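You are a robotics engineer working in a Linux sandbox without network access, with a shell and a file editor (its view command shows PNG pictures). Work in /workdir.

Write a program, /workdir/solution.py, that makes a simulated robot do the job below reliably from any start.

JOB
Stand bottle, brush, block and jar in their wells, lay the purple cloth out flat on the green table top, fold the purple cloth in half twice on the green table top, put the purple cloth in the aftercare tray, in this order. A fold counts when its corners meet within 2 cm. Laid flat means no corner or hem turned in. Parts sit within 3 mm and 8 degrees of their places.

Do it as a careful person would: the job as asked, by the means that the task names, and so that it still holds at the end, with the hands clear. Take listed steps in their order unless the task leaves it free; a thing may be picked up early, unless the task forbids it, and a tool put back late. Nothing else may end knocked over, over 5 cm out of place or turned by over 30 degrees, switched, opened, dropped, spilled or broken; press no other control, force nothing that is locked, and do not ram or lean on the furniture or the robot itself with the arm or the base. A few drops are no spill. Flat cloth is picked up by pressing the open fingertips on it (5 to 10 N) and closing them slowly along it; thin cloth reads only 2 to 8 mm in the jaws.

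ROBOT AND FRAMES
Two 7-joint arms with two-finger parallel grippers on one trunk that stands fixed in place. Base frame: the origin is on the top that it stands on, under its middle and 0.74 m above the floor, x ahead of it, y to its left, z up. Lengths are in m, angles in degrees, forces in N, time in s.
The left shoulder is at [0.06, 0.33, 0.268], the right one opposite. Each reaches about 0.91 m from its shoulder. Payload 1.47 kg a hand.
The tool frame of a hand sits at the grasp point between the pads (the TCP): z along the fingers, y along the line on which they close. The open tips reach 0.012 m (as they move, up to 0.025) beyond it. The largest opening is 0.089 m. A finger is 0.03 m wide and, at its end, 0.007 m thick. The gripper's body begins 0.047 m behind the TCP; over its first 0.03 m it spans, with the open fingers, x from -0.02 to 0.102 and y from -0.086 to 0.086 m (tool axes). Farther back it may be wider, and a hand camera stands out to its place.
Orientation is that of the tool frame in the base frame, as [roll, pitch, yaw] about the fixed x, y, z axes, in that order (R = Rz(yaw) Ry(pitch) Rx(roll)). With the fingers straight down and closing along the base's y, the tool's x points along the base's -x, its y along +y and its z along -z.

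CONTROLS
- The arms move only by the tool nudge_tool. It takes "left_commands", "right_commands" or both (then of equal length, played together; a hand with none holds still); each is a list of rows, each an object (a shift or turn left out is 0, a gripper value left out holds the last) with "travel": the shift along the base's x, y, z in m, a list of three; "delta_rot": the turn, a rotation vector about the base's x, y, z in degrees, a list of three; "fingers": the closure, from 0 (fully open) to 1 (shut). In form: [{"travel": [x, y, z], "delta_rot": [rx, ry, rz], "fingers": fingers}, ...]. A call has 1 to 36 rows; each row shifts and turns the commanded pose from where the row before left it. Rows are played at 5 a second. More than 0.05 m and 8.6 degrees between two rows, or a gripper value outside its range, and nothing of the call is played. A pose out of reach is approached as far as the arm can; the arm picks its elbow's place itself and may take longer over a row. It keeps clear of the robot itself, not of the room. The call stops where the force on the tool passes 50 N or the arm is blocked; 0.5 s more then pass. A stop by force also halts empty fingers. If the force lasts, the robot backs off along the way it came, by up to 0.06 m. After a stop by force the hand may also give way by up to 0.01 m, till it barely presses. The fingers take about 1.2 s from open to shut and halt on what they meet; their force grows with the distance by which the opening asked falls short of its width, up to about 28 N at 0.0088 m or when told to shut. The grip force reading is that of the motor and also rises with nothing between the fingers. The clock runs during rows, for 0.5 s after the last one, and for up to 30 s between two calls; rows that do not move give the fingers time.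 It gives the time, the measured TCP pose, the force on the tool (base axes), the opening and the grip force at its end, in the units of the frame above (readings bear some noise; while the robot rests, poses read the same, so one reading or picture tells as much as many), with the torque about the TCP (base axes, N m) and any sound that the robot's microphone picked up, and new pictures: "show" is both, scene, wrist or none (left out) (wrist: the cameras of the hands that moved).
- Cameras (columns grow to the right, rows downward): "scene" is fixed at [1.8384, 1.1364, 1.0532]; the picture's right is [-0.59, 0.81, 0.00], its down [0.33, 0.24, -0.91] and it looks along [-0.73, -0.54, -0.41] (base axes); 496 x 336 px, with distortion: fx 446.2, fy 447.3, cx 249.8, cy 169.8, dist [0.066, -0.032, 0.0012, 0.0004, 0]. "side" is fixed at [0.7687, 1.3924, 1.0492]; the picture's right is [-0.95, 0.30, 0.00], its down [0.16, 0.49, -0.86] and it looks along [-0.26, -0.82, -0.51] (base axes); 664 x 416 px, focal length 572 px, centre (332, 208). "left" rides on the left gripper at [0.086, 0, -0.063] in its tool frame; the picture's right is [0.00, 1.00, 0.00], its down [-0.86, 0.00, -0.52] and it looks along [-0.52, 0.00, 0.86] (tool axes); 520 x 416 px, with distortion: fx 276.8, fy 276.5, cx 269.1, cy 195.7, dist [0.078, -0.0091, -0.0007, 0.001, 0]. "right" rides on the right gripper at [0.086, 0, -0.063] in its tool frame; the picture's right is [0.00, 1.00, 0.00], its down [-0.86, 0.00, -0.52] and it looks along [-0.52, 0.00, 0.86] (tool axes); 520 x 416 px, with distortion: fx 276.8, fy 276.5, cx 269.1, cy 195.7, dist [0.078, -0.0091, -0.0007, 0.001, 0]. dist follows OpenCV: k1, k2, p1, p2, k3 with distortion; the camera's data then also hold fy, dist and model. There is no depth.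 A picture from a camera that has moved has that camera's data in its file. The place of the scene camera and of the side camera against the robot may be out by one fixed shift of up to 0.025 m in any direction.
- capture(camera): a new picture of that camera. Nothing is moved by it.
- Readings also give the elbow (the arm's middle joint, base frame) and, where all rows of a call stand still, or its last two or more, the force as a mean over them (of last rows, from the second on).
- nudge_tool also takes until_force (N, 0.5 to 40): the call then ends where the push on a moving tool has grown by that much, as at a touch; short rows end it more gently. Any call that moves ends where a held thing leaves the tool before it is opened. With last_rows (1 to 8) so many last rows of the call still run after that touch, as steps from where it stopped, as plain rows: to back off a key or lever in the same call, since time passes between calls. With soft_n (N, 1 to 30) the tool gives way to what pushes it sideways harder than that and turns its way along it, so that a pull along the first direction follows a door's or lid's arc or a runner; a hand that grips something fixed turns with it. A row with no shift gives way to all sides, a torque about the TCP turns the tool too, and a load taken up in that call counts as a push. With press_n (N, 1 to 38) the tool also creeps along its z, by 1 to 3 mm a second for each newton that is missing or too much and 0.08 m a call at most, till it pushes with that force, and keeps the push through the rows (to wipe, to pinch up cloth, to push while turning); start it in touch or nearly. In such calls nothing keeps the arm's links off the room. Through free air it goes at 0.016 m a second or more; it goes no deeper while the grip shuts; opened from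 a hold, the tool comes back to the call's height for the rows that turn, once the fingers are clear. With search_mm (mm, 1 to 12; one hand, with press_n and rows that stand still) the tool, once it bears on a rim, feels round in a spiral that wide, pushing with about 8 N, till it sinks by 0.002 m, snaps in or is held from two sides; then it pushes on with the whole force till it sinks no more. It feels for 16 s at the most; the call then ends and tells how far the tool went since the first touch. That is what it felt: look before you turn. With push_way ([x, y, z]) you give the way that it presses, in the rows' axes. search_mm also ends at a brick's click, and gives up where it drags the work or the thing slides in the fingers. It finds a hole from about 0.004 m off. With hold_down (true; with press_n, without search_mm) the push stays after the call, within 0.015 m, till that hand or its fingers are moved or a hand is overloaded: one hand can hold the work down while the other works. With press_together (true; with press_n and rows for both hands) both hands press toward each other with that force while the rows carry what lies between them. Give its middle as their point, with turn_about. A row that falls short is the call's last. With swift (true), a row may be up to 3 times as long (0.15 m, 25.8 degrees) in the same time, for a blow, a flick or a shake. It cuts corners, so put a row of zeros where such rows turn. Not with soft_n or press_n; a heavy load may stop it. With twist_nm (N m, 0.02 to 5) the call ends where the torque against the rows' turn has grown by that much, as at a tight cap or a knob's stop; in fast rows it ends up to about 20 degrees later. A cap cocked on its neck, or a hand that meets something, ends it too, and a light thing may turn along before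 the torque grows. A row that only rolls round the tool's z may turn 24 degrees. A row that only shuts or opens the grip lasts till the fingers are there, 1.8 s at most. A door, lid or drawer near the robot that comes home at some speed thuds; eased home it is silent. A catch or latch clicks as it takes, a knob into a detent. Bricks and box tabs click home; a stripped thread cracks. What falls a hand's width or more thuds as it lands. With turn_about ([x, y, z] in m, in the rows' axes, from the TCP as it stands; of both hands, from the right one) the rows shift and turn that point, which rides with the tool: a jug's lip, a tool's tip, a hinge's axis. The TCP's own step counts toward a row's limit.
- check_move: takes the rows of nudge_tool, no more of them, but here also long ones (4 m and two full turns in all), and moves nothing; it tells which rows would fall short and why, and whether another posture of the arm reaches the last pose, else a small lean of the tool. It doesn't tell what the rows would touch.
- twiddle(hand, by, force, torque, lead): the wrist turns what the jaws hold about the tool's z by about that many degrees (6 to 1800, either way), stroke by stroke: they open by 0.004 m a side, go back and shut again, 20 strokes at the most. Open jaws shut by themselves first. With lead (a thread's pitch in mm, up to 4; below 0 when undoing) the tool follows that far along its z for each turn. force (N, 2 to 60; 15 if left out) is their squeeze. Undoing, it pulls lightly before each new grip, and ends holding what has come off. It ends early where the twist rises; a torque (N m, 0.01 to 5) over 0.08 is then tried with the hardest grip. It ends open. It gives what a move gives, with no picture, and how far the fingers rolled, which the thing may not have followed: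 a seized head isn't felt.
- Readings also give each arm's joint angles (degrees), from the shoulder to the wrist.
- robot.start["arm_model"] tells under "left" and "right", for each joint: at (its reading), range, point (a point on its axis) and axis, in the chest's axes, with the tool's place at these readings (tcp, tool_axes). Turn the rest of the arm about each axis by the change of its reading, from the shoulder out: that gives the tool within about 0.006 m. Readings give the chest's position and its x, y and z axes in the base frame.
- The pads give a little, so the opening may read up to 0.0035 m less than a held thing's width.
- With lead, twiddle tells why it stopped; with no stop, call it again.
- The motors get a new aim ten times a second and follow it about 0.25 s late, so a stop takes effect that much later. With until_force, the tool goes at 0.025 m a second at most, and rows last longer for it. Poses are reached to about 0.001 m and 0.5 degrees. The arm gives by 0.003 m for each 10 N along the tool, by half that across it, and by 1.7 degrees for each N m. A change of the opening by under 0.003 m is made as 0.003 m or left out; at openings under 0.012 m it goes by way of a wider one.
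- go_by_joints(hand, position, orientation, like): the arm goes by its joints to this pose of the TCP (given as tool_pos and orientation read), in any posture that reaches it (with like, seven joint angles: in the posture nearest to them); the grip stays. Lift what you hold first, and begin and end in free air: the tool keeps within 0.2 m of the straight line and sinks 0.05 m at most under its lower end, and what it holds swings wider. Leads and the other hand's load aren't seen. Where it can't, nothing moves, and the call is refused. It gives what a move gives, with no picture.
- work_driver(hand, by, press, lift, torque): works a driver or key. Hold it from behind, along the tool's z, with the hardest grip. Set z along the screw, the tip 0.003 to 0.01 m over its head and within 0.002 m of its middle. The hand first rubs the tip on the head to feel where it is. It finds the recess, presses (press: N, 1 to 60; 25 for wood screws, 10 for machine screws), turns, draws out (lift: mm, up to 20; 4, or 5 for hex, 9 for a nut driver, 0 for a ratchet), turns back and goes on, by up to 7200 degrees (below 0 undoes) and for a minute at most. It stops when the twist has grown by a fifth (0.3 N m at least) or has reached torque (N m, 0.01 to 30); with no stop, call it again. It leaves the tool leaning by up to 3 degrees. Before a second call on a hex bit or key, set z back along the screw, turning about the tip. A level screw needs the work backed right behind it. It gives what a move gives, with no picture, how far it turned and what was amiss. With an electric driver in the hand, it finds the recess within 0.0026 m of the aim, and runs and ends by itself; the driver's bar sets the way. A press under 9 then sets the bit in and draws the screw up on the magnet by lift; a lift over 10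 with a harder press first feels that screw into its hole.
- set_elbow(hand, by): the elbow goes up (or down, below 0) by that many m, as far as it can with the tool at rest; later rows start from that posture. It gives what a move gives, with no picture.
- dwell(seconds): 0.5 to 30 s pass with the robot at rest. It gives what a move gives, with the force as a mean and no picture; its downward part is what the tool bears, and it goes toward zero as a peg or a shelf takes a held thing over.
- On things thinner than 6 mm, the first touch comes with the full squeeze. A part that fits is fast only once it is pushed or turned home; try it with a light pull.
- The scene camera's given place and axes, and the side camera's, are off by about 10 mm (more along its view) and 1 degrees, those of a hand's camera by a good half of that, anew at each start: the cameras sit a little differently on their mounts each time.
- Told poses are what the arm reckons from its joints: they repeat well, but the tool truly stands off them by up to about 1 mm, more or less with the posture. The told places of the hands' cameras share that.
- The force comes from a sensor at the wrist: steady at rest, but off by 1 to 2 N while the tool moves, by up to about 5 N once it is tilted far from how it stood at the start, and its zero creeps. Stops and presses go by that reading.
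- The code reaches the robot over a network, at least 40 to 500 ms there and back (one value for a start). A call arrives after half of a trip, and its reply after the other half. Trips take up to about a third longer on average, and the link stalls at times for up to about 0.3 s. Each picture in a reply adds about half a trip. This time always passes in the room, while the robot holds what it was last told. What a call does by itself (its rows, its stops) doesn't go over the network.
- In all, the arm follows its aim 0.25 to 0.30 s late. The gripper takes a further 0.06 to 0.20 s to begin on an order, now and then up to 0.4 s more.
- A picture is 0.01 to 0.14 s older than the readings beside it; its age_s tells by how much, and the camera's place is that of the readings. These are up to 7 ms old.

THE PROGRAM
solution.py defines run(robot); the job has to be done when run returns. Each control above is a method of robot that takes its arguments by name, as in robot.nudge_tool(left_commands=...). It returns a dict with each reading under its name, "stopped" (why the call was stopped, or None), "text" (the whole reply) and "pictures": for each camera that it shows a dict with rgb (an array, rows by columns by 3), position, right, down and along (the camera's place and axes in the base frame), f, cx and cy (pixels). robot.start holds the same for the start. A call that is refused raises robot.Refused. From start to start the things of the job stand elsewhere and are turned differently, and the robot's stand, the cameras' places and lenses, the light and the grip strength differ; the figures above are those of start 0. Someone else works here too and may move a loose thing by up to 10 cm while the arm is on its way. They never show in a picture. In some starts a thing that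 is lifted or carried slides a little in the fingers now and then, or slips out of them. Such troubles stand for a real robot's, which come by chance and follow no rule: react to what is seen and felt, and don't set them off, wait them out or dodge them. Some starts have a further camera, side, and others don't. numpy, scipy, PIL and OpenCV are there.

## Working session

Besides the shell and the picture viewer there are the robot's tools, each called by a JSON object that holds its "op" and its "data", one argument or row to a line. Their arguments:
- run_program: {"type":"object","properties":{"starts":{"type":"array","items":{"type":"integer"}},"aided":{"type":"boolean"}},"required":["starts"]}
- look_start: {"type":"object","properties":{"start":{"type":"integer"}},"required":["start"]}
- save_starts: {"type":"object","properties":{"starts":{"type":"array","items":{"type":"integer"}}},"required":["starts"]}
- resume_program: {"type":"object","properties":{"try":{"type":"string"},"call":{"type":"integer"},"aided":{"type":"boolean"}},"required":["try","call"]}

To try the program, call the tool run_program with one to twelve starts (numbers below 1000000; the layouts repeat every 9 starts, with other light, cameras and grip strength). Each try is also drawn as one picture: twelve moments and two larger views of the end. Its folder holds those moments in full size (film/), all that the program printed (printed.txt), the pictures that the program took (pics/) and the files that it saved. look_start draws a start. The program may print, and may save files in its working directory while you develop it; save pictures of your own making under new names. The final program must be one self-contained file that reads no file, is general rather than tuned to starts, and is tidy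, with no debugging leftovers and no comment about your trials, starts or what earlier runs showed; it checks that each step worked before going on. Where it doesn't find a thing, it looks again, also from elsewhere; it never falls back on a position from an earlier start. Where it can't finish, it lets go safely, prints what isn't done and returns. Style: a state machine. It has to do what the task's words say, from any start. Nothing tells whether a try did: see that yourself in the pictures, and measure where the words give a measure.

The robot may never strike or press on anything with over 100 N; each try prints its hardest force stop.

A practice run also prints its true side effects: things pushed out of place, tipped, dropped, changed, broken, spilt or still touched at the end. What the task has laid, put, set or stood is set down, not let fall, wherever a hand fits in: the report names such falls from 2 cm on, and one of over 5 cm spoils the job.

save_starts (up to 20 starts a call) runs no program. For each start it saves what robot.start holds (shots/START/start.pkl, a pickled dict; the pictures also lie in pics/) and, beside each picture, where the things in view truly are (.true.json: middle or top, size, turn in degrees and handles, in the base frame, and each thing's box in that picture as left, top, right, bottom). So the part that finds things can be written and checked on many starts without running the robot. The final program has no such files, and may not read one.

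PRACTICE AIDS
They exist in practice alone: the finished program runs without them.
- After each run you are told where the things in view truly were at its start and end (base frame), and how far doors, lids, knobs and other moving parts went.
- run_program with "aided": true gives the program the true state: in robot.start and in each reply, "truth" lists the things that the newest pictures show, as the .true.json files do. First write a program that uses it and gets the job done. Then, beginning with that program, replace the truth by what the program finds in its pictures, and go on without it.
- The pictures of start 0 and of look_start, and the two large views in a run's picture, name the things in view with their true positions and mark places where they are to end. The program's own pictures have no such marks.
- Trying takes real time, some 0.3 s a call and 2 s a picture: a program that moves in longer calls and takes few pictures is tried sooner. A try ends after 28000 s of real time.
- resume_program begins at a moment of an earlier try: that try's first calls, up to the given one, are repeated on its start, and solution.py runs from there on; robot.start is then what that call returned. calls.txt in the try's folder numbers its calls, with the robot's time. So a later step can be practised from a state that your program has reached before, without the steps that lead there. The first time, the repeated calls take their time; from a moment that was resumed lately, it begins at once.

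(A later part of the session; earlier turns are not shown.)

{"op": "run_program", "data": {
  "starts": [1002,1009,116,136,139,115,137,142,152,112,144,130],
  "aided": true
}}

```text
start 1002: the program ran to its end; ended at 457 s after 219 calls; force stops 0; side effects: none; picture: runs/122_start1002/film.png
truly, at the start (base frame, m): aftercare tray middle [0.369, -0.384, 0.014], turned 89.0 degrees; chain wash bottle middle [0.346, -0.156, 0.04], turned 124.0 degrees; chain brush middle [0.2, -0.131, 0.038], turned 78.0 degrees; buffing block middle [0.333, -0.235, 0.03], turned 71.0 degrees; polish jar middle [0.481, -0.157, 0.021], turned 67.0 degrees; purple cloth middle [0.341, 0.231, 0.015], its own corners [[0.459, 0.182, 0.006], [0.465, 0.319, 0.023], [0.198, 0.301, 0.006], [0.205, 0.143, 0.007]], 60% lying open; green table top top [0.185, -0.073, 0.0], turned -90.0 degrees; aftercare tray top [0.401, -0.384, 0.004], turned -91.0 degrees; wooden tray middle [0.303, 0.222, 0.009], turned 91.0 degrees
truly, at the end (base frame, m): aftercare tray middle [0.368, -0.385, 0.014], turned 89.0 degrees; chain wash bottle middle [0.274, -0.45, 0.044], turned 122.0 degrees; chain brush middle [0.276, -0.409, 0.042], turned 33.0 degrees; buffing block middle [0.276, -0.37, 0.034], turned 89.0 degrees; polish jar middle [0.277, -0.321, 0.025], turned 67.0 degrees; purple cloth middle [0.405, -0.379, 0.008], its own corners [[0.337, -0.303, 0.008], [0.343, -0.317, 0.008], [0.342, -0.324, 0.01], [0.341, -0.306, 0.005]], 28% lying open; green table top top [0.185, -0.073, 0.0], turned -90.0 degrees; aftercare tray top [0.4, -0.386, 0.004], turned -91.0 degrees; wooden tray middle [0.303, 0.222, 0.009], turned 91.0 degrees; battery pack middle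 [0.27, 0.468, 0.025], turned 90.0 degrees; red lead middle [0.385, 0.538, 0.003]; yellow lead middle [0.465, 0.538, 0.003]; lens stand middle [0.269, 0.57, 0.055], turned 90.0 degrees

start 1009: the program ran to its end; ended at 773 s after 307 calls; force stops 0; side effects: none; picture: runs/122_start1009/film.png
truly, at the start (base frame, m): aftercare tray middle [0.288, -0.376, 0.014], turned 89.0 degrees; chain wash bottle middle [0.164, -0.109, 0.04], turned 126.0 degrees; chain brush middle [0.238, -0.128, 0.038], turned 94.0 degrees; buffing block middle [0.415, -0.167, 0.03], turned 61.0 degrees; polish jar middle [0.486, -0.286, 0.021], turned 66.0 degrees; purple cloth middle [0.341, 0.232, 0.012], its own corners [[0.458, 0.135, 0.026], [0.464, 0.327, 0.003], [0.195, 0.302, 0.001], [0.205, 0.142, 0.007]], 63% lying open; green table top top [0.185, -0.072, 0.0], turned -90.0 degrees; aftercare tray top [0.32, -0.376, 0.004], turned -91.0 degrees; wooden tray middle [0.299, 0.153, 0.009], turned 81.0 degrees
truly, at the end (base frame, m): aftercare tray middle [0.288, -0.376, 0.014], turned 90.0 degrees; chain wash bottle middle [0.196, -0.443, 0.044], turned 126.0 degrees; chain brush middle [0.196, -0.4, 0.042], turned 74.0 degrees; buffing block middle [0.195, -0.364, 0.034], turned 90.0 degrees; polish jar middle [0.196, -0.313, 0.025], turned 130.0 degrees; purple cloth middle [0.322, -0.379, 0.009], its own corners [[0.253, -0.299, 0.008], [0.356, -0.387, 0.007], [0.255, -0.32, 0.008], [0.257, -0.304, 0.005]], 27% lying open; green table top top [0.185, -0.072, 0.0], turned -90.0 degrees; aftercare tray top [0.32, -0.376, 0.004], turned -90.0 degrees; wooden tray middle [0.299, 0.153, 0.009], turned 81.0 degrees; battery pack middle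 [0.27, 0.468, 0.025], turned 90.0 degrees; red lead middle [0.385, 0.538, 0.003]; yellow lead middle [0.465, 0.538, 0.003]; lens stand middle [0.269, 0.57, 0.055], turned 90.0 degrees

start 116: the program ran to its end; ended at 607 s after 250 calls; force stops 0; side effects: none; picture: runs/122_start116/film.png
truly, at the start (base frame, m): aftercare tray middle [0.301, -0.399, 0.014], turned 85.0 degrees; chain wash bottle middle [0.176, -0.23, 0.04], turned 62.0 degrees; chain brush middle [0.257, -0.221, 0.038], turned 96.0 degrees; buffing block middle [0.328, -0.251, 0.03], turned 90.0 degrees; polish jar middle [0.472, -0.19, 0.021], turned 129.0 degrees; purple cloth middle [0.341, 0.238, 0.01], its own corners [[0.447, 0.18, 0.001], [0.468, 0.328, 0.003], [0.196, 0.3, 0.001], [0.207, 0.143, 0.007]], 61% lying open; green table top top [0.185, -0.073, 0.0], turned -90.0 degrees; aftercare tray top [0.333, -0.401, 0.004], turned -95.0 degrees; wooden tray middle [0.272, 0.119, 0.009], turned 103.0 degrees
truly, at the end (base frame, m): aftercare tray middle [0.299, -0.402, 0.014], turned 84.0 degrees; chain wash bottle middle [0.201, -0.459, 0.044], turned 61.0 degrees; chain brush middle [0.205, -0.417, 0.042], turned 50.0 degrees; buffing block middle [0.21, -0.379, 0.034], turned 83.0 degrees; polish jar middle [0.214, -0.331, 0.025], turned 136.0 degrees; purple cloth middle [0.337, -0.405, 0.008], its own corners [[0.276, -0.332, 0.007], [0.283, -0.326, 0.009], [0.279, -0.334, 0.01], [0.281, -0.334, 0.005]], 27% lying open; green table top top [0.185, -0.073, 0.0], turned -90.0 degrees; aftercare tray top [0.331, -0.405, 0.004], turned -96.0 degrees; wooden tray middle [0.273, 0.138, 0.009], turned 98.0 degrees; battery pack middle [0.27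, 0.468, 0.025], turned 90.0 degrees; red lead middle [0.385, 0.538, 0.003]; yellow lead middle [0.465, 0.538, 0.003]; lens stand middle [0.269, 0.57, 0.055], turned 90.0 degrees

start 136: the program ran to its end; ended at 550 s after 247 calls; force stops 0; side effects: none; picture: runs/122_start136/film.png
truly, at the start (base frame, m): aftercare tray middle [0.288, -0.376, 0.014], turned 89.0 degrees; chain wash bottle middle [0.164, -0.109, 0.04], turned 126.0 degrees; chain brush middle [0.238, -0.128, 0.038], turned 94.0 degrees; buffing block middle [0.415, -0.167, 0.03], turned 61.0 degrees; polish jar middle [0.486, -0.286, 0.021], turned 66.0 degrees; purple cloth middle [0.341, 0.232, 0.012], its own corners [[0.458, 0.135, 0.026], [0.464, 0.327, 0.003], [0.195, 0.302, 0.001], [0.205, 0.142, 0.007]], 63% lying open; green table top top [0.185, -0.072, 0.0], turned -90.0 degrees; aftercare tray top [0.32, -0.376, 0.004], turned -91.0 degrees; wooden tray middle [0.299, 0.153, 0.009], turned 81.0 degrees
truly, at the end (base frame, m): aftercare tray middle [0.288, -0.375, 0.014], turned 89.0 degrees; chain wash bottle middle [0.195, -0.441, 0.044], turned 125.0 degrees; chain brush middle [0.195, -0.399, 0.042], turned 73.0 degrees; buffing block middle [0.195, -0.362, 0.034], turned 89.0 degrees; polish jar middle [0.197, -0.313, 0.025], turned 65.0 degrees; purple cloth middle [0.325, -0.373, 0.009], its own corners [[0.257, -0.304, 0.008], [0.264, -0.297, 0.008], [0.26, -0.308, 0.011], [0.268, -0.303, 0.005]], 27% lying open; green table top top [0.185, -0.072, 0.0], turned -90.0 degrees; aftercare tray top [0.32, -0.376, 0.004], turned -91.0 degrees; wooden tray middle [0.299, 0.153, 0.009], turned 81.0 degrees; battery pack middle [0.27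, 0.468, 0.025], turned 90.0 degrees; red lead middle [0.385, 0.538, 0.003]; yellow lead middle [0.465, 0.538, 0.003]; lens stand middle [0.269, 0.57, 0.055], turned 90.0 degrees

start 139: the program ran to its end; ended at 513 s after 218 calls; force stops 0; side effects: none; picture: runs/122_start139/film.png
truly, at the start (base frame, m): aftercare tray middle [0.339, -0.39, 0.014], turned 84.0 degrees; chain wash bottle middle [0.207, -0.148, 0.04], turned 53.0 degrees; chain brush middle [0.245, -0.201, 0.038], turned 113.0 degrees; buffing block middle [0.321, -0.172, 0.03], turned 81.0 degrees; polish jar middle [0.432, -0.148, 0.021], turned 116.0 degrees; purple cloth middle [0.341, 0.232, 0.013], its own corners [[0.452, 0.19, 0.009], [0.468, 0.327, 0.003], [0.196, 0.3, 0.001], [0.204, 0.144, 0.007]], 61% lying open; green table top top [0.185, -0.073, 0.0], turned -90.0 degrees; aftercare tray top [0.371, -0.393, 0.004], turned -96.0 degrees; wooden tray middle [0.271, 0.138, 0.009], turned 94.0 degrees
truly, at the end (base frame, m): aftercare tray middle [0.34, -0.392, 0.014], turned 84.0 degrees; chain wash bottle middle [0.24, -0.448, 0.044], turned 54.0 degrees; chain brush middle [0.246, -0.406, 0.042], turned 67.0 degrees; buffing block middle [0.25, -0.37, 0.034], turned 83.0 degrees; polish jar middle [0.256, -0.321, 0.025], turned 116.0 degrees; purple cloth middle [0.376, -0.397, 0.008], its own corners [[0.313, -0.325, 0.007], [0.32, -0.319, 0.009], [0.317, -0.328, 0.011], [0.317, -0.327, 0.005]], 27% lying open; green table top top [0.185, -0.073, 0.0], turned -90.0 degrees; aftercare tray top [0.372, -0.395, 0.004], turned -96.0 degrees; wooden tray middle [0.271, 0.138, 0.009], turned 94.0 degrees; battery pack middle [0.27, 0.468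, 0.025], turned 90.0 degrees; red lead middle [0.385, 0.538, 0.003]; yellow lead middle [0.465, 0.538, 0.003]; lens stand middle [0.269, 0.57, 0.055], turned 90.0 degrees

start 115: the program ran to its end; ended at 509 s after 231 calls; force stops 0; side effects: none; picture: runs/122_start115/film.png
truly, at the start (base frame, m): aftercare tray middle [0.372, -0.402, 0.014], turned 93.0 degrees; chain wash bottle middle [0.273, -0.257, 0.04], turned 66.0 degrees; chain brush middle [0.23, -0.166, 0.038], turned 57.0 degrees; buffing block middle [0.356, -0.131, 0.03], turned 54.0 degrees; polish jar middle [0.493, -0.118, 0.021], turned 116.0 degrees; purple cloth middle [0.341, 0.233, 0.011], its own corners [[0.443, 0.186, 0.003], [0.467, 0.327, 0.003], [0.196, 0.299, 0.001], [0.204, 0.145, 0.007]], 61% lying open; green table top top [0.185, -0.073, 0.0], turned -90.0 degrees; aftercare tray top [0.404, -0.4, 0.004], turned -87.0 degrees; wooden tray middle [0.262, 0.129, 0.009], turned 84.0 degrees
truly, at the end (base frame, m): aftercare tray middle [0.373, -0.402, 0.014], turned 93.0 degrees; chain wash bottle middle [0.284, -0.473, 0.044], turned 66.0 degrees; chain brush middle [0.282, -0.431, 0.042], turned 12.0 degrees; buffing block middle [0.28, -0.394, 0.034], turned 92.0 degrees; polish jar middle [0.278, -0.344, 0.025], turned 116.0 degrees; purple cloth middle [0.409, -0.399, 0.008], its own corners [[0.337, -0.338, 0.007], [0.339, -0.337, 0.009], [0.336, -0.345, 0.01], [0.342, -0.339, 0.005]], 27% lying open; green table top top [0.185, -0.073, 0.0], turned -90.0 degrees; aftercare tray top [0.405, -0.4, 0.004], turned -87.0 degrees; wooden tray middle [0.262, 0.129, 0.009], turned 84.0 degrees; battery pack middle [0.27, 0.468, 0.025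], turned 90.0 degrees; red lead middle [0.385, 0.538, 0.003]; yellow lead middle [0.465, 0.538, 0.003]; lens stand middle [0.269, 0.57, 0.055], turned 90.0 degrees

start 137: the program ran to its end; ended at 552 s after 240 calls; force stops 0; side effects: none; picture: runs/122_start137/film.png
truly, at the start (base frame, m): aftercare tray middle [0.357, -0.382, 0.014], turned 88.0 degrees; chain wash bottle middle [0.359, -0.16, 0.04], turned 76.0 degrees; chain brush middle [0.26, -0.176, 0.038], turned 77.0 degrees; buffing block middle [0.353, -0.112, 0.03], turned 113.0 degrees; polish jar middle [0.442, -0.112, 0.021], turned 86.0 degrees; purple cloth middle [0.341, 0.232, 0.013], its own corners [[0.453, 0.169, 0.001], [0.467, 0.329, 0.003], [0.196, 0.301, 0.001], [0.205, 0.143, 0.007]], 61% lying open; green table top top [0.185, -0.072, 0.0], turned -90.0 degrees; aftercare tray top [0.389, -0.383, 0.004], turned -92.0 degrees; wooden tray middle [0.245, 0.145, 0.009], turned 82.0 degrees
truly, at the end (base frame, m): aftercare tray middle [0.356, -0.382, 0.014], turned 87.0 degrees; chain wash bottle middle [0.261, -0.445, 0.044], turned 75.0 degrees; chain brush middle [0.263, -0.403, 0.042], turned 5.0 degrees; buffing block middle [0.266, -0.365, 0.034], turned 87.0 degrees; polish jar middle [0.268, -0.317, 0.025], turned 86.0 degrees; purple cloth middle [0.391, -0.381, 0.008], its own corners [[0.329, -0.309, 0.007], [0.33, -0.306, 0.009], [0.327, -0.316, 0.01], [0.331, -0.312, 0.005]], 27% lying open; green table top top [0.185, -0.072, 0.0], turned -90.0 degrees; aftercare tray top [0.388, -0.384, 0.004], turned -93.0 degrees; wooden tray middle [0.245, 0.145, 0.009], turned 82.0 degrees; battery pack middle [0.27, 0.468, 0.025],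 turned 90.0 degrees; red lead middle [0.385, 0.538, 0.003]; yellow lead middle [0.465, 0.538, 0.003]; lens stand middle [0.269, 0.57, 0.055], turned 90.0 degrees

start 142: the program ran to its end; ended at 588 s after 256 calls; force stops 0; side effects: none; picture: runs/122_start142/film.png
truly, at the start (base frame, m): aftercare tray middle [0.372, -0.402, 0.014], turned 93.0 degrees; chain wash bottle middle [0.273, -0.257, 0.04], turned 66.0 degrees; chain brush middle [0.23, -0.166, 0.038], turned 57.0 degrees; buffing block middle [0.356, -0.131, 0.03], turned 54.0 degrees; polish jar middle [0.493, -0.118, 0.021], turned 116.0 degrees; purple cloth middle [0.341, 0.233, 0.011], its own corners [[0.443, 0.186, 0.003], [0.467, 0.328, 0.003], [0.196, 0.299, 0.001], [0.204, 0.145, 0.007]], 61% lying open; green table top top [0.185, -0.072, 0.0], turned -90.0 degrees; aftercare tray top [0.404, -0.4, 0.004], turned -87.0 degrees; wooden tray middle [0.262, 0.129, 0.009], turned 84.0 degrees
truly, at the end (base frame, m): aftercare tray middle [0.371, -0.407, 0.014], turned 91.0 degrees; chain wash bottle middle [0.281, -0.477, 0.044], turned 65.0 degrees; chain brush middle [0.28, -0.435, 0.042], turned 10.0 degrees; buffing block middle [0.278, -0.397, 0.034], turned 91.0 degrees; polish jar middle [0.277, -0.348, 0.025], turned 116.0 degrees; purple cloth middle [0.407, -0.398, 0.008], its own corners [[0.34, -0.331, 0.007], [0.339, -0.33, 0.009], [0.338, -0.337, 0.012], [0.344, -0.334, 0.005]], 27% lying open; green table top top [0.185, -0.072, 0.0], turned -90.0 degrees; aftercare tray top [0.403, -0.406, 0.004], turned -89.0 degrees; wooden tray middle [0.262, 0.129, 0.009], turned 84.0 degrees; battery pack middle [0.27, 0.468, 0.025], turned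 90.0 degrees; red lead middle [0.385, 0.538, 0.003]; yellow lead middle [0.465, 0.538, 0.003]; lens stand middle [0.269, 0.57, 0.055], turned 90.0 degrees

start 152: the program ran to its end; ended at 788 s after 313 calls; force stops 0; side effects: none; picture: runs/122_start152/film.png
truly, at the start (base frame, m): aftercare tray middle [0.301, -0.399, 0.014], turned 85.0 degrees; chain wash bottle middle [0.176, -0.23, 0.04], turned 62.0 degrees; chain brush middle [0.257, -0.221, 0.038], turned 96.0 degrees; buffing block middle [0.328, -0.251, 0.03], turned 90.0 degrees; polish jar middle [0.472, -0.19, 0.021], turned 129.0 degrees; purple cloth middle [0.341, 0.238, 0.01], its own corners [[0.447, 0.18, 0.001], [0.468, 0.328, 0.003], [0.196, 0.3, 0.001], [0.207, 0.143, 0.007]], 61% lying open; green table top top [0.185, -0.072, 0.0], turned -90.0 degrees; aftercare tray top [0.333, -0.401, 0.004], turned -95.0 degrees; wooden tray middle [0.272, 0.119, 0.009], turned 103.0 degrees
truly, at the end (base frame, m): aftercare tray middle [0.3, -0.399, 0.014], turned 84.0 degrees; chain wash bottle middle [0.201, -0.456, 0.044], turned -122.0 degrees; chain brush middle [0.205, -0.415, 0.042], turned 51.0 degrees; buffing block middle [0.209, -0.377, 0.034], turned 84.0 degrees; polish jar middle [0.214, -0.328, 0.025], turned 129.0 degrees; purple cloth middle [0.337, -0.402, 0.008], its own corners [[0.281, -0.324, 0.007], [0.281, -0.323, 0.009], [0.276, -0.332, 0.01], [0.284, -0.329, 0.005]], 27% lying open; green table top top [0.185, -0.072, 0.0], turned -90.0 degrees; aftercare tray top [0.331, -0.402, 0.004], turned -96.0 degrees; wooden tray middle [0.272, 0.142, 0.009], turned 97.0 degrees; battery pack middle [0.27, 0.468, 0.025], turned 90.0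 degrees; red lead middle [0.385, 0.538, 0.003]; yellow lead middle [0.465, 0.538, 0.003]; lens stand middle [0.269, 0.57, 0.055], turned 90.0 degrees

start 112: the program ran to its end; ended at 499 s after 227 calls; force stops 0; side effects: none; picture: runs/122_start112/film.png
truly, at the start (base frame, m): aftercare tray middle [0.339, -0.39, 0.014], turned 84.0 degrees; chain wash bottle middle [0.207, -0.148, 0.04], turned 53.0 degrees; chain brush middle [0.245, -0.201, 0.038], turned 113.0 degrees; buffing block middle [0.321, -0.172, 0.03], turned 81.0 degrees; polish jar middle [0.432, -0.148, 0.021], turned 116.0 degrees; purple cloth middle [0.341, 0.232, 0.013], its own corners [[0.452, 0.19, 0.009], [0.468, 0.327, 0.003], [0.196, 0.3, 0.001], [0.204, 0.144, 0.007]], 61% lying open; green table top top [0.185, -0.072, 0.0], turned -90.0 degrees; aftercare tray top [0.371, -0.393, 0.004], turned -96.0 degrees; wooden tray middle [0.271, 0.138, 0.009], turned 94.0 degrees
truly, at the end (base frame, m): aftercare tray middle [0.339, -0.39, 0.014], turned 85.0 degrees; chain wash bottle middle [0.241, -0.449, 0.044], turned 54.0 degrees; chain brush middle [0.245, -0.407, 0.042], turned 71.0 degrees; buffing block middle [0.248, -0.369, 0.034], turned 85.0 degrees; polish jar middle [0.253, -0.32, 0.025], turned 116.0 degrees; purple cloth middle [0.377, -0.39, 0.008], its own corners [[0.316, -0.316, 0.008], [0.319, -0.315, 0.009], [0.316, -0.322, 0.01], [0.319, -0.32, 0.005]], 27% lying open; green table top top [0.185, -0.072, 0.0], turned -90.0 degrees; aftercare tray top [0.371, -0.393, 0.004], turned -95.0 degrees; wooden tray middle [0.271, 0.138, 0.009], turned 94.0 degrees; battery pack middle [0.27, 0.468, 0.025], turned 90.0 degrees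; red lead middle [0.385, 0.538, 0.003]; yellow lead middle [0.465, 0.538, 0.003]; lens stand middle [0.269, 0.57, 0.055], turned 90.0 degrees

start 144: the program ran to its end; ended at 565 s after 228 calls; force stops 0; side effects: none; picture: runs/122_start144/film.png
truly, at the start (base frame, m): aftercare tray middle [0.339, -0.394, 0.014], turned 86.0 degrees; chain wash bottle middle [0.187, -0.213, 0.04], turned 103.0 degrees; chain brush middle [0.267, -0.153, 0.038], turned 98.0 degrees; buffing block middle [0.357, -0.254, 0.03], turned 100.0 degrees; polish jar middle [0.466, -0.193, 0.021], turned 91.0 degrees; purple cloth middle [0.341, 0.232, 0.013], its own corners [[0.457, 0.168, 0.001], [0.467, 0.328, 0.003], [0.196, 0.3, 0.001], [0.206, 0.143, 0.007]], 62% lying open; green table top top [0.185, -0.072, 0.0], turned -90.0 degrees; aftercare tray top [0.371, -0.396, 0.004], turned -94.0 degrees; wooden tray middle [0.228, 0.145, 0.009], turned 85.0 degrees
truly, at the end (base frame, m): aftercare tray middle [0.338, -0.395, 0.014], turned 85.0 degrees; chain wash bottle middle [0.24, -0.454, 0.044], turned 104.0 degrees; chain brush middle [0.243, -0.412, 0.042], turned 76.0 degrees; buffing block middle [0.246, -0.374, 0.034], turned 84.0 degrees; polish jar middle [0.251, -0.326, 0.025], turned 89.0 degrees; purple cloth middle [0.373, -0.394, 0.008], its own corners [[0.312, -0.32, 0.007], [0.312, -0.318, 0.008], [0.307, -0.333, 0.009], [0.317, -0.323, 0.005]], 27% lying open; green table top top [0.185, -0.072, 0.0], turned -90.0 degrees; aftercare tray top [0.369, -0.398, 0.004], turned -95.0 degrees; wooden tray middle [0.228, 0.145, 0.009], turned 85.0 degrees; battery pack middle [0.27, 0.468, 0.025], turned 90.0 degrees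; red lead middle [0.385, 0.538, 0.003]; yellow lead middle [0.465, 0.538, 0.003]; lens stand middle [0.269, 0.57, 0.055], turned 90.0 degrees

start 130: the program ran to its end; ended at 482 s after 225 calls; force stops 0; side effects: none; picture: runs/122_start130/film.png
truly, at the start (base frame, m): aftercare tray middle [0.339, -0.39, 0.014], turned 84.0 degrees; chain wash bottle middle [0.207, -0.148, 0.04], turned 53.0 degrees; chain brush middle [0.245, -0.201, 0.038], turned 113.0 degrees; buffing block middle [0.321, -0.172, 0.03], turned 81.0 degrees; polish jar middle [0.432, -0.148, 0.021], turned 116.0 degrees; purple cloth middle [0.341, 0.232, 0.013], its own corners [[0.452, 0.19, 0.009], [0.468, 0.327, 0.003], [0.196, 0.3, 0.001], [0.204, 0.144, 0.007]], 61% lying open; green table top top [0.185, -0.072, 0.0], turned -90.0 degrees; aftercare tray top [0.371, -0.393, 0.004], turned -96.0 degrees; wooden tray middle [0.271, 0.138, 0.009], turned 94.0 degrees
truly, at the end (base frame, m): aftercare tray middle [0.338, -0.39, 0.014], turned 84.0 degrees; chain wash bottle middle [0.239, -0.447, 0.044], turned 52.0 degrees; chain brush middle [0.243, -0.405, 0.042], turned 68.0 degrees; buffing block middle [0.248, -0.367, 0.034], turned 84.0 degrees; polish jar middle [0.253, -0.32, 0.025], turned 116.0 degrees; purple cloth middle [0.376, -0.395, 0.008], its own corners [[0.317, -0.317, 0.007], [0.319, -0.315, 0.008], [0.316, -0.324, 0.01], [0.323, -0.321, 0.005]], 27% lying open; green table top top [0.185, -0.072, 0.0], turned -90.0 degrees; aftercare tray top [0.37, -0.394, 0.004], turned -96.0 degrees; wooden tray middle [0.271, 0.139, 0.009], turned 94.0 degrees; battery pack middle [0.27, 0.468, 0.025], turned 90.0 degrees; red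 lead middle [0.385, 0.538, 0.003]; yellow lead middle [0.465, 0.538, 0.003]; lens stand middle [0.269, 0.57, 0.055], turned 90.0 degrees
```

```bash
cd /workdir; python3 dev/drag.py 122; python3 dev/sum.py 122 | cut -c1-250
```

```text
122_start152   table [-3. -5.  5.] drag [-2. -1. -2.] over 15 len 141 true len 138 shifts 1 [0.0039] sp 10 10
122_start136   table [-6.  2.  6.] drag [ 0. -1. -1.] over 16 len 141 true len 139 shifts 1 [0.004] sp 13 12
122_start137   table [-3. -5.  5.] drag [ 0. -1. -1.] over 14 len 140 true len 135 shifts 1 [0.0041] sp 11 10
122_start115   table [-1. -1.  5.] drag [ 0. -1.  1.] over 16 len 138 true len 139 shifts 1 [0.0042] sp 10 10
122_start130   table [-4. -8.  2.] drag [0. 2. 1.] over 16 len 142 true len 136 shifts 1 [0.0041] sp 10 10
122_start112   table [-5. -8.  0.] drag [1. 3. 2.] over 15 len 142 true len 139 shifts 1 [0.0041] sp 9 8
122_start116   table [ -2. -10.  -2.] drag [0. 2. 2.] over 14 len 142 true len 135 shifts 1 [0.0039] sp 11 9
122_start144   table [-2. -3.  7.] drag [-1. -2.  3.] over 15 len 139 true len 140 shifts 1 [0.004] sp 12 16
122_start139   table [ -4. -12.  -3.] drag [2. 4. 4.] over 17 len 144 true len 135 shifts 1 [0.0039] sp 13 10
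122_start142   table [-6. -8. -1.] drag [3. 4. 4.] over 17 len 142 true len 137 shifts 1 [0.004] sp 10 10
122_start1002  table [-2.  8. 12.] drag [-1.  3.  6.] over 15 len 138 true len 142 shifts 1 [0.0101] sp 15 22
122_start1009  table [77. -5.  7.] drag [6. 0. 9.] over 17 len 137 true len 136 shifts 1 [0.0044] sp 135 135
122_start1002 L3 Srgsrgsrgsrgsf.MD.L.P.1.h.(5)2.h.(15)Tc(22)!
122_start1009 L1 SrgsrgsrgsrgXfrgdfrgdfrgXfrgsf.MD.L.P.1.h.(7)2.h.(135)Tc(135)!
      1 x CARRY_PART: stopped in row 10 (right hand): the held thing left the tool; the commanded pose is no
      1 x CARRY_PART: stopped in row 5 (right hand): the held thing left the tool; the commanded pose is now
122_start112 L4 Srgsrgsrgsrgsf.MD.L.P.1.h.(5)2.h.(9)Tc(8)!
122_start115 L7 Srgsrgsrgsrgsf.MD.L.P.1.h.(7)2.h.(10)Tc(10)!
122_start116 L8 SrgsrgsrgsrgXfrgsf.M.MD.L.P.1.h.(7)2.h.(11)Tc(9)!
      1 x CARRY_PART: stopped in row 5 (right hand): the held thing left the tool; the commanded pose is now
122_start130 L4 Srgsrgsrgsrgsf.MD.L.P.1.h.(6)2.h.(10)Tc(10)!
122_start136 L1 Srgsrgsrgsrgsf.MDX.MD.L.P.1.h.(9)2.h.(13)Tc(12)!
      1 x DRAW_CLOTH: the fingers have not caught the cloth
122_start137 L2 SXSfrgsrgsrgsrgsf.MD.L.P.1.h.(6)2.h.(11)Tc(10)!
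      1 x SURVEY: the left camera's pictures of the tray do not agree
122_start139 L4 Srgsrgsrgsrgsf.MD.L.P.1.h.(7)2.h.(13)Tc(10)!
122_start142 L7 SrgsrgsrgsrrgXfrgsf.MD.L.P.1.h.(7)2.h.(10)Tc(10)!
      1 x GRIP_PART: the fingers did not close on the jar
122_start144 L0 Srgsrgsrgsrgsf.MD.L.P.1.h.(4)2.h.(12)Tc(16)!
122_start152 L8 SfrgXfrgdfrgdfrgdfrgsrgsrgsrgsf.M.MD.L.P.1.h.(7)2.h.(10)Tc(10)!
      1 x CARRY_PART: stopped in row 4 (right hand): the held thing left the tool; the commanded pose is now
```

```bash
cd /workdir; for r in 1002 1009 115; do echo == $r; awk '/STATE FOLD_ONCE/{f=1} /STATE STOW/{f=0} f' runs/122_start$r/log.txt | grep -v "capture" | sed 's/ q\[[^]]*\]//g; s/ F\[[^]]*\]//g' | grep -v "go_by\|band\|pair" | awk '/STATE SHIFT/{s=1} /STATE F/{s=0} !(s&&/#/)' | awk '/STATE FOLD_ONCE/{s=1} /STATE FIND/{s=0} !(s&&/#/)' | cut -c1-200; done; cat dev/cl.py
```

```text
== 1002
STATE FOLD_ONCE 285.0 n 139
> centring left [ 0.277  -0.1099  0.    ] 0.0012916221445964243
> centring right [ 0.4965 -0.1074  0.    ] 0.0019726319847675894
> pinched [0.0027, 0.0027]
STATE FIND_CLOTH 335.1 n 158
  check every row is in reach
  #160 338s nudge  l p[0.2687, 0.0426, 0.1705] w0.0300  
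  #164 344s nudge  l p[0.4004, 0.2593, 0.2202] w0.0300  
  #165 347s nudge  r p[0.4242, -0.1061, 0.3203] w0.0888  
> edge 1.0 80 0.5460013093600516
> cloth [[0.2566, -0.1235], [0.5352, -0.1255], [0.5381, 0.0131], [0.26, 0.0126]] [0.2786 0.1386 0.2781 0.1362] 0.502
> TRUE cloth [[254, -125, 4], [531, -127, 3], [535, -127, 1], [256, -121, 1]] dist [277, 281, 5, 4, 275, 279] {'lies_open': 0.53}
STATE SHIFT_CLOTH 346.6 n 166
STATE FIND_CLOTH 359.0 n 172
  #173 362s nudge  r p[0.4551, -0.0584, 0.3182] w0.0888  
> edge 1.0 51 0.5464672507431887
> cloth [[0.2771, -0.1221], [0.5572, -0.1287], [0.5608, 0.0136], [0.2791, 0.0122]] [0.2802 0.1423 0.2817 0.1344] 0.505
> TRUE cloth [[274, -124, 4], [552, -128, 4], [555, -128, 0], [276, -120, 1]] dist [278, 281, 5, 5, 276, 279] {'lies_open': 0.53}
STATE FOLD_TWICE 361.8 n 174
  #175 366s nudge  r p[0.5387, -0.1175, 0.1961] w0.0036  
  #177 370s nudge  l p[0.5379, -0.0046, 0.196] w0.0021  
  #178 372s nudge  l p[0.5447, -0.0044, 0.0544] w0.0888 r p[0.5459, -0.1178, 0.0542] w0.0888  
  #179 375s nudge  l p[0.5224, -0.0043, 0.0034] w0.0888 r p[0.5232, -0.1176, 0.0034] w0.0888  
  #180 378s nudge  l p[0.5107, -0.0043, 0.0435] w0.0888 r p[0.5112, -0.1172, 0.0429] w0.0888  
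  #181 380s nudge  l p[0.5449, -0.0017, 0.0303] w0.0027 r p[0.5457, -0.1201, 0.0307] w0.0021  
> scooped [0.0021, 0.0027]
  #182 385s nudge  l p[0.3048, 0.0064, 0.042] w0.0027 r p[0.3012, -0.1193, 0.0421] w0.0021  
  #183 387s nudge  l p[0.2817, 0.0079, 0.0412] w0.0496 r p[0.277, -0.1203, 0.0413] w0.0504  
  #184 390s nudge  l p[0.3653, 0.0081, 0.1524] w0.0496 r p[0.3618, -0.1203, 0.1516] w0.0504  
STATE FIND_CLOTH 390.1 n 184
  #185 394s nudge  l p[0.3996, 0.2612, 0.2201] w0.0496  
  #186 398s nudge  r p[0.3704, -0.0575, 0.3012] w0.0884  
> edge 1.0 78 0.545521800008937
> cloth [[0.2766, -0.1224], [0.4142, -0.1241], [0.4092, 0.0161], [0.2788, 0.0212]] [0.1376 0.1403 0.1305 0.1437] 0.258
> TRUE cloth [[274, -124, 4], [284, -117, 5], [288, -119, 6], [276, -120, 1]] dist [12, 15, 5, 5, 9, 13] {'lies_open': 0.27}
STATE SHIFT_CLOTH 397.6 n 187
STATE FIND_CLOTH 412.6 n 193
  #194 415s nudge  r p[0.3711, -0.051, 0.3005] w0.0888  
> edge 1.0 50 0.5464514976442083
> cloth [[0.4212, -0.1226], [0.5641, -0.1243], [0.5591, 0.017], [0.4255, 0.0206]] [0.1429 0.1414 0.1337 0.1432] 0.266
> TRUE cloth [[418, -124, 4], [428, -118, 5], [432, -120, 6], [420, -121, 1]] dist [12, 15, 5, 5, 9, 13] {'lies_open': 0.27}
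== 1009
STATE FOLD_ONCE 563.7 n 222
> centring left [ 0.2727 -0.1127  0.    ] -0.005102918719133806
> centring right [ 0.488 -0.12   0.   ] -0.0019292340318699391
> pinched [0.0023, 0.0023]
STATE FIND_CLOTH 618.6 n 243
  check every row is in reach
  #245 622s nudge  l p[0.2696, 0.0355, 0.1709] w0.0299  
  #249 629s nudge  l p[0.4001, 0.2599, 0.2195] w0.0299  
  check every row is in reach
  #251 632s nudge  r p[0.5175, 0.0354, 0.1701] w0.0299  
  #253 637s nudge  r p[0.3355, -0.1152, 0.3009] w0.0888  
> edge 0.88 75 0.5419861766339231
> cloth [[0.2536, -0.13], [0.5328, -0.1289], [0.5409, 0.0056], [0.2588, 0.0048]] [0.2792 0.1348 0.282  0.1349] 0.506
> TRUE cloth [[255, -134, 5], [529, -135, 8], [535, -130, 7], [259, -132, 1]] dist [274, 280, 6, 8, 270, 276] {'lies_open': 0.53}
STATE SHIFT_CLOTH 637.2 n 254
STATE FIND_CLOTH 652.1 n 260
  #261 655s nudge  r p[0.3675, -0.0661, 0.3011] w0.0888  
> edge 0.7755102040816326 49 0.5415009365610965
> cloth [[0.2715, -0.1312], [0.5496, -0.1366], [0.56, 0.0076], [0.2774, 0.0048]] [0.2782 0.1445 0.2826 0.1361] 0.509
> TRUE cloth [[273, -134, 5], [549, -136, 7], [553, -132, 6], [278, -132, 1]] dist [276, 280, 7, 6, 271, 275] {'lies_open': 0.53}
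STATE FOLD_TWICE 655.3 n 262
  #264 661s nudge  r p[0.5333, -0.1255, 0.196] w0.0028  
  #265 665s nudge  l p[0.533, -0.0122, 0.1966] w0.0039  
  #266 668s nudge  l p[0.5406, -0.0115, 0.055] w0.0888 r p[0.5404, -0.1258, 0.0542] w0.0888  
  #267 671s nudge  l p[0.5178, -0.0113, 0.0037] w0.0888 r p[0.5172, -0.1255, 0.0036] w0.0888  
  #268 674s nudge  l p[0.5062, -0.0116, 0.0437] w0.0888 r p[0.5058, -0.1252, 0.0435] w0.0888  
  #269 677s nudge  l p[0.5402, -0.0092, 0.0309] w0.0028 r p[0.5402, -0.1281, 0.0301] w0.0021  
> scooped [0.0021, 0.0028]
  #270 682s nudge  l p[0.3059, -0.0011, 0.0418] w0.0028 r p[0.294, -0.1294, 0.0409] w0.0021  
  #271 684s nudge  l p[0.2834, -0.0004, 0.0416] w0.0499 r p[0.2703, -0.1299, 0.0414] w0.0499  
  #272 688s nudge  l p[0.3674, -0.0004, 0.1525] w0.0499 r p[0.3547, -0.1306, 0.1519] w0.0499  
STATE FIND_CLOTH 687.7 n 272
  #273 692s nudge  l p[0.4004, 0.2595, 0.2206] w0.0499  
  #274 696s nudge  r p[0.3675, -0.0657, 0.2998] w0.0888  
> edge 0.8846153846153846 78 0.5422144431676695
> cloth [[0.2683, -0.1311], [0.4099, -0.133], [0.4051, 0.0076], [0.2768, 0.0149]] [0.1415 0.1407 0.1284 0.1462] 0.263
> TRUE cloth [[270, -134, 5], [353, -29, 3], [282, -127, 5], [275, -132, 1]] dist [134, 14, 7, 121, 129, 9] {'lies_open': 0.28}
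STATE SHIFT_CLOTH 695.8 n 275
STATE FIND_CLOTH 713.4 n 281
  #282 716s nudge  r p[0.3711, -0.0602, 0.3004] w0.0888  
> edge 0.78 50 0.5417043299514211
> cloth [[0.416, -0.1305], [0.5587, -0.1353], [0.558, 0.0089], [0.4269, 0.0147]] [0.1428 0.1442 0.1312 0.1456] 0.269
> TRUE cloth [[417, -134, 5], [499, -27, 4], [429, -126, 5], [422, -132, 1]] dist [135, 14, 7, 121, 130, 10] {'lies_open': 0.28}
== 115
STATE FOLD_ONCE 326.9 n 150
> centring left [ 0.2767 -0.1432  0.    ] 0.0006873464668768758
> centring right [ 0.4953 -0.1443  0.    ] 0.0009381224662703413
> pinched [0.0023, 0.0027]
STATE FIND_CLOTH 375.9 n 169
  check every row is in reach
  #171 378s nudge  l p[0.2674, 0.0094, 0.1707] w0.0304  
  #174 383s nudge  l p[0.3998, 0.2592, 0.2201] w0.0304  
  #175 387s nudge  r p[0.4202, -0.1589, 0.3197] w0.0889  
> edge 1.0 59 0.5436105200390876
> cloth [[0.2523, -0.1484], [0.5275, -0.1592], [0.5378, -0.0203], [0.2586, -0.014]] [0.2754 0.1393 0.2792 0.1346] 0.507
> TRUE cloth [[253, -151, 5], [528, -157, 6], [530, -160, 1], [254, -148, 1]] dist [275, 277, 5, 6, 274, 276] {'lies_open': 0.52}
STATE SHIFT_CLOTH 386.6 n 176
STATE FIND_CLOTH 400.1 n 182
  #183 403s nudge  r p[0.4543, -0.0877, 0.3198] w0.0889  
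> edge 1.0 52 0.5438346970142646
> cloth [[0.2751, -0.156], [0.5531, -0.1595], [0.5596, -0.0201], [0.2776, -0.0217]] [0.2781 0.1395 0.282  0.1343] 0.505
> TRUE cloth [[276, -158, 5], [551, -156, 6], [554, -159, 0], [276, -154, 1]] dist [275, 278, 6, 7, 275, 278] {'lies_open': 0.53}
STATE FOLD_TWICE 403.0 n 184
  #186 408s nudge  r p[0.5358, -0.1487, 0.1967] w0.0030  
  #187 412s nudge  l p[0.5352, -0.0362, 0.1962] w0.0027  
  #188 415s nudge  l p[0.5433, -0.036, 0.0555] w0.0889 r p[0.5431, -0.1489, 0.0551] w0.0889  
  #189 418s nudge  l p[0.5203, -0.0364, 0.004] w0.0889 r p[0.5201, -0.1487, 0.0044] w0.0889  
  #190 421s nudge  l p[0.5083, -0.0366, 0.0443] w0.0889 r p[0.5084, -0.149, 0.0436] w0.0889  
  #191 424s nudge  l p[0.5426, -0.0335, 0.0314] w0.0027 r p[0.5427, -0.1517, 0.0313] w0.0023  
> scooped [0.0023, 0.0027]
  #192 429s nudge  l p[0.3038, -0.0297, 0.0432] w0.0027 r p[0.3001, -0.1539, 0.0428] w0.0023  
  #193 431s nudge  l p[0.2813, -0.0278, 0.0418] w0.0505 r p[0.2762, -0.1552, 0.0418] w0.0498  
  #194 434s nudge  l p[0.3655, -0.0273, 0.1523] w0.0505 r p[0.3607, -0.1555, 0.1521] w0.0498  
STATE FIND_CLOTH 433.8 n 194
  check every row is in reach
  #196 435s nudge  l p[0.3659, -0.0275, 0.1715] w0.0505  
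  #198 440s nudge  l p[0.4, 0.2601, 0.22] w0.0505  
  #199 444s nudge  r p[0.3695, -0.092, 0.3023] w0.0889  
> edge 1.0 79 0.5434592986636645
> cloth [[0.2741, -0.1598], [0.4087, -0.1703], [0.4083, -0.0294], [0.2697, -0.0228]] [0.1351 0.1408 0.1388 0.1371] 0.255
> TRUE cloth [[273, -159, 3], [273, -159, 5], [279, -162, 6], [274, -156, 1]] dist [2, 7, 4, 7, 5, 9] {'lies_open': 0.27}
STATE SHIFT_CLOTH 443.7 n 200
STATE FIND_CLOTH 460.0 n 206
  #207 463s nudge  r p[0.3714, -0.0956, 0.3019] w0.0889  
> edge 1.0 50 0.5430585693434934
> cloth [[0.4198, -0.1581], [0.5569, -0.173], [0.5607, -0.0291], [0.4222, -0.0222]] [0.1379 0.144  0.1387 0.136 ] 0.26
> TRUE cloth [[419, -158, 3], [419, -158, 5], [425, -162, 6], [420, -155, 1]] dist [2, 8, 4, 7, 5, 10] {'lies_open': 0.27}
# cl.py RUN... : rectified top views of every FIND_CLOTH capture
exec(open('/workdir/dev/data.py').read())
def top(v,x0=0.14,x1=0.58,y0=-0.36,y1=0.08,res=0.00115,z=0.002):
    xs=np.arange(x1,x0,-res);ys=np.arange(y1,y0,-res)
    P=np.stack(np.broadcast_arrays(xs[:,None],ys[None,:],z),-1);px=v.project(P).astype(np.float32)
    im=cv2.remap(bgr(v),px[...,0],px[...,1],cv2.INTER_CUBIC)
    c=v.truth and tr_get(v.truth,'purple cloth')
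    if c:
        for p in c['own_corners']: cv2.circle(im,(int((y1-p[1])/res),int((x1-p[0])/res)),4,(0,255,255),1)
    return im
if __name__=='__main__':
    ims=[]
    for a in sys.argv[1:]:
        run,_,ns=a.partition(':');V,fit=calibrated(run)
        for n,v in V.items():
            if (str(n) in ns.split(',')) if ns else (v.tag=='FIND_CLOTH' and v.hand=='right'):
                im=top(v);cv2.putText(im,'%s #%d'%(run,n),(3,14),0,0.45,(0,0,0),1);ims.append(im)
    while len(ims)%4: ims.append(ims[0]*0)
    cv2.imwrite('/workdir/tmp/m.png',np.vstack([np.hstack(ims[i:i+4]) for i in range(0,len(ims),4)]))
```

```bash
cd /workdir; python3 dev/top.py 122_start1002:6 122_start1009:6 122_start115:6
```

```text
(no output)
```

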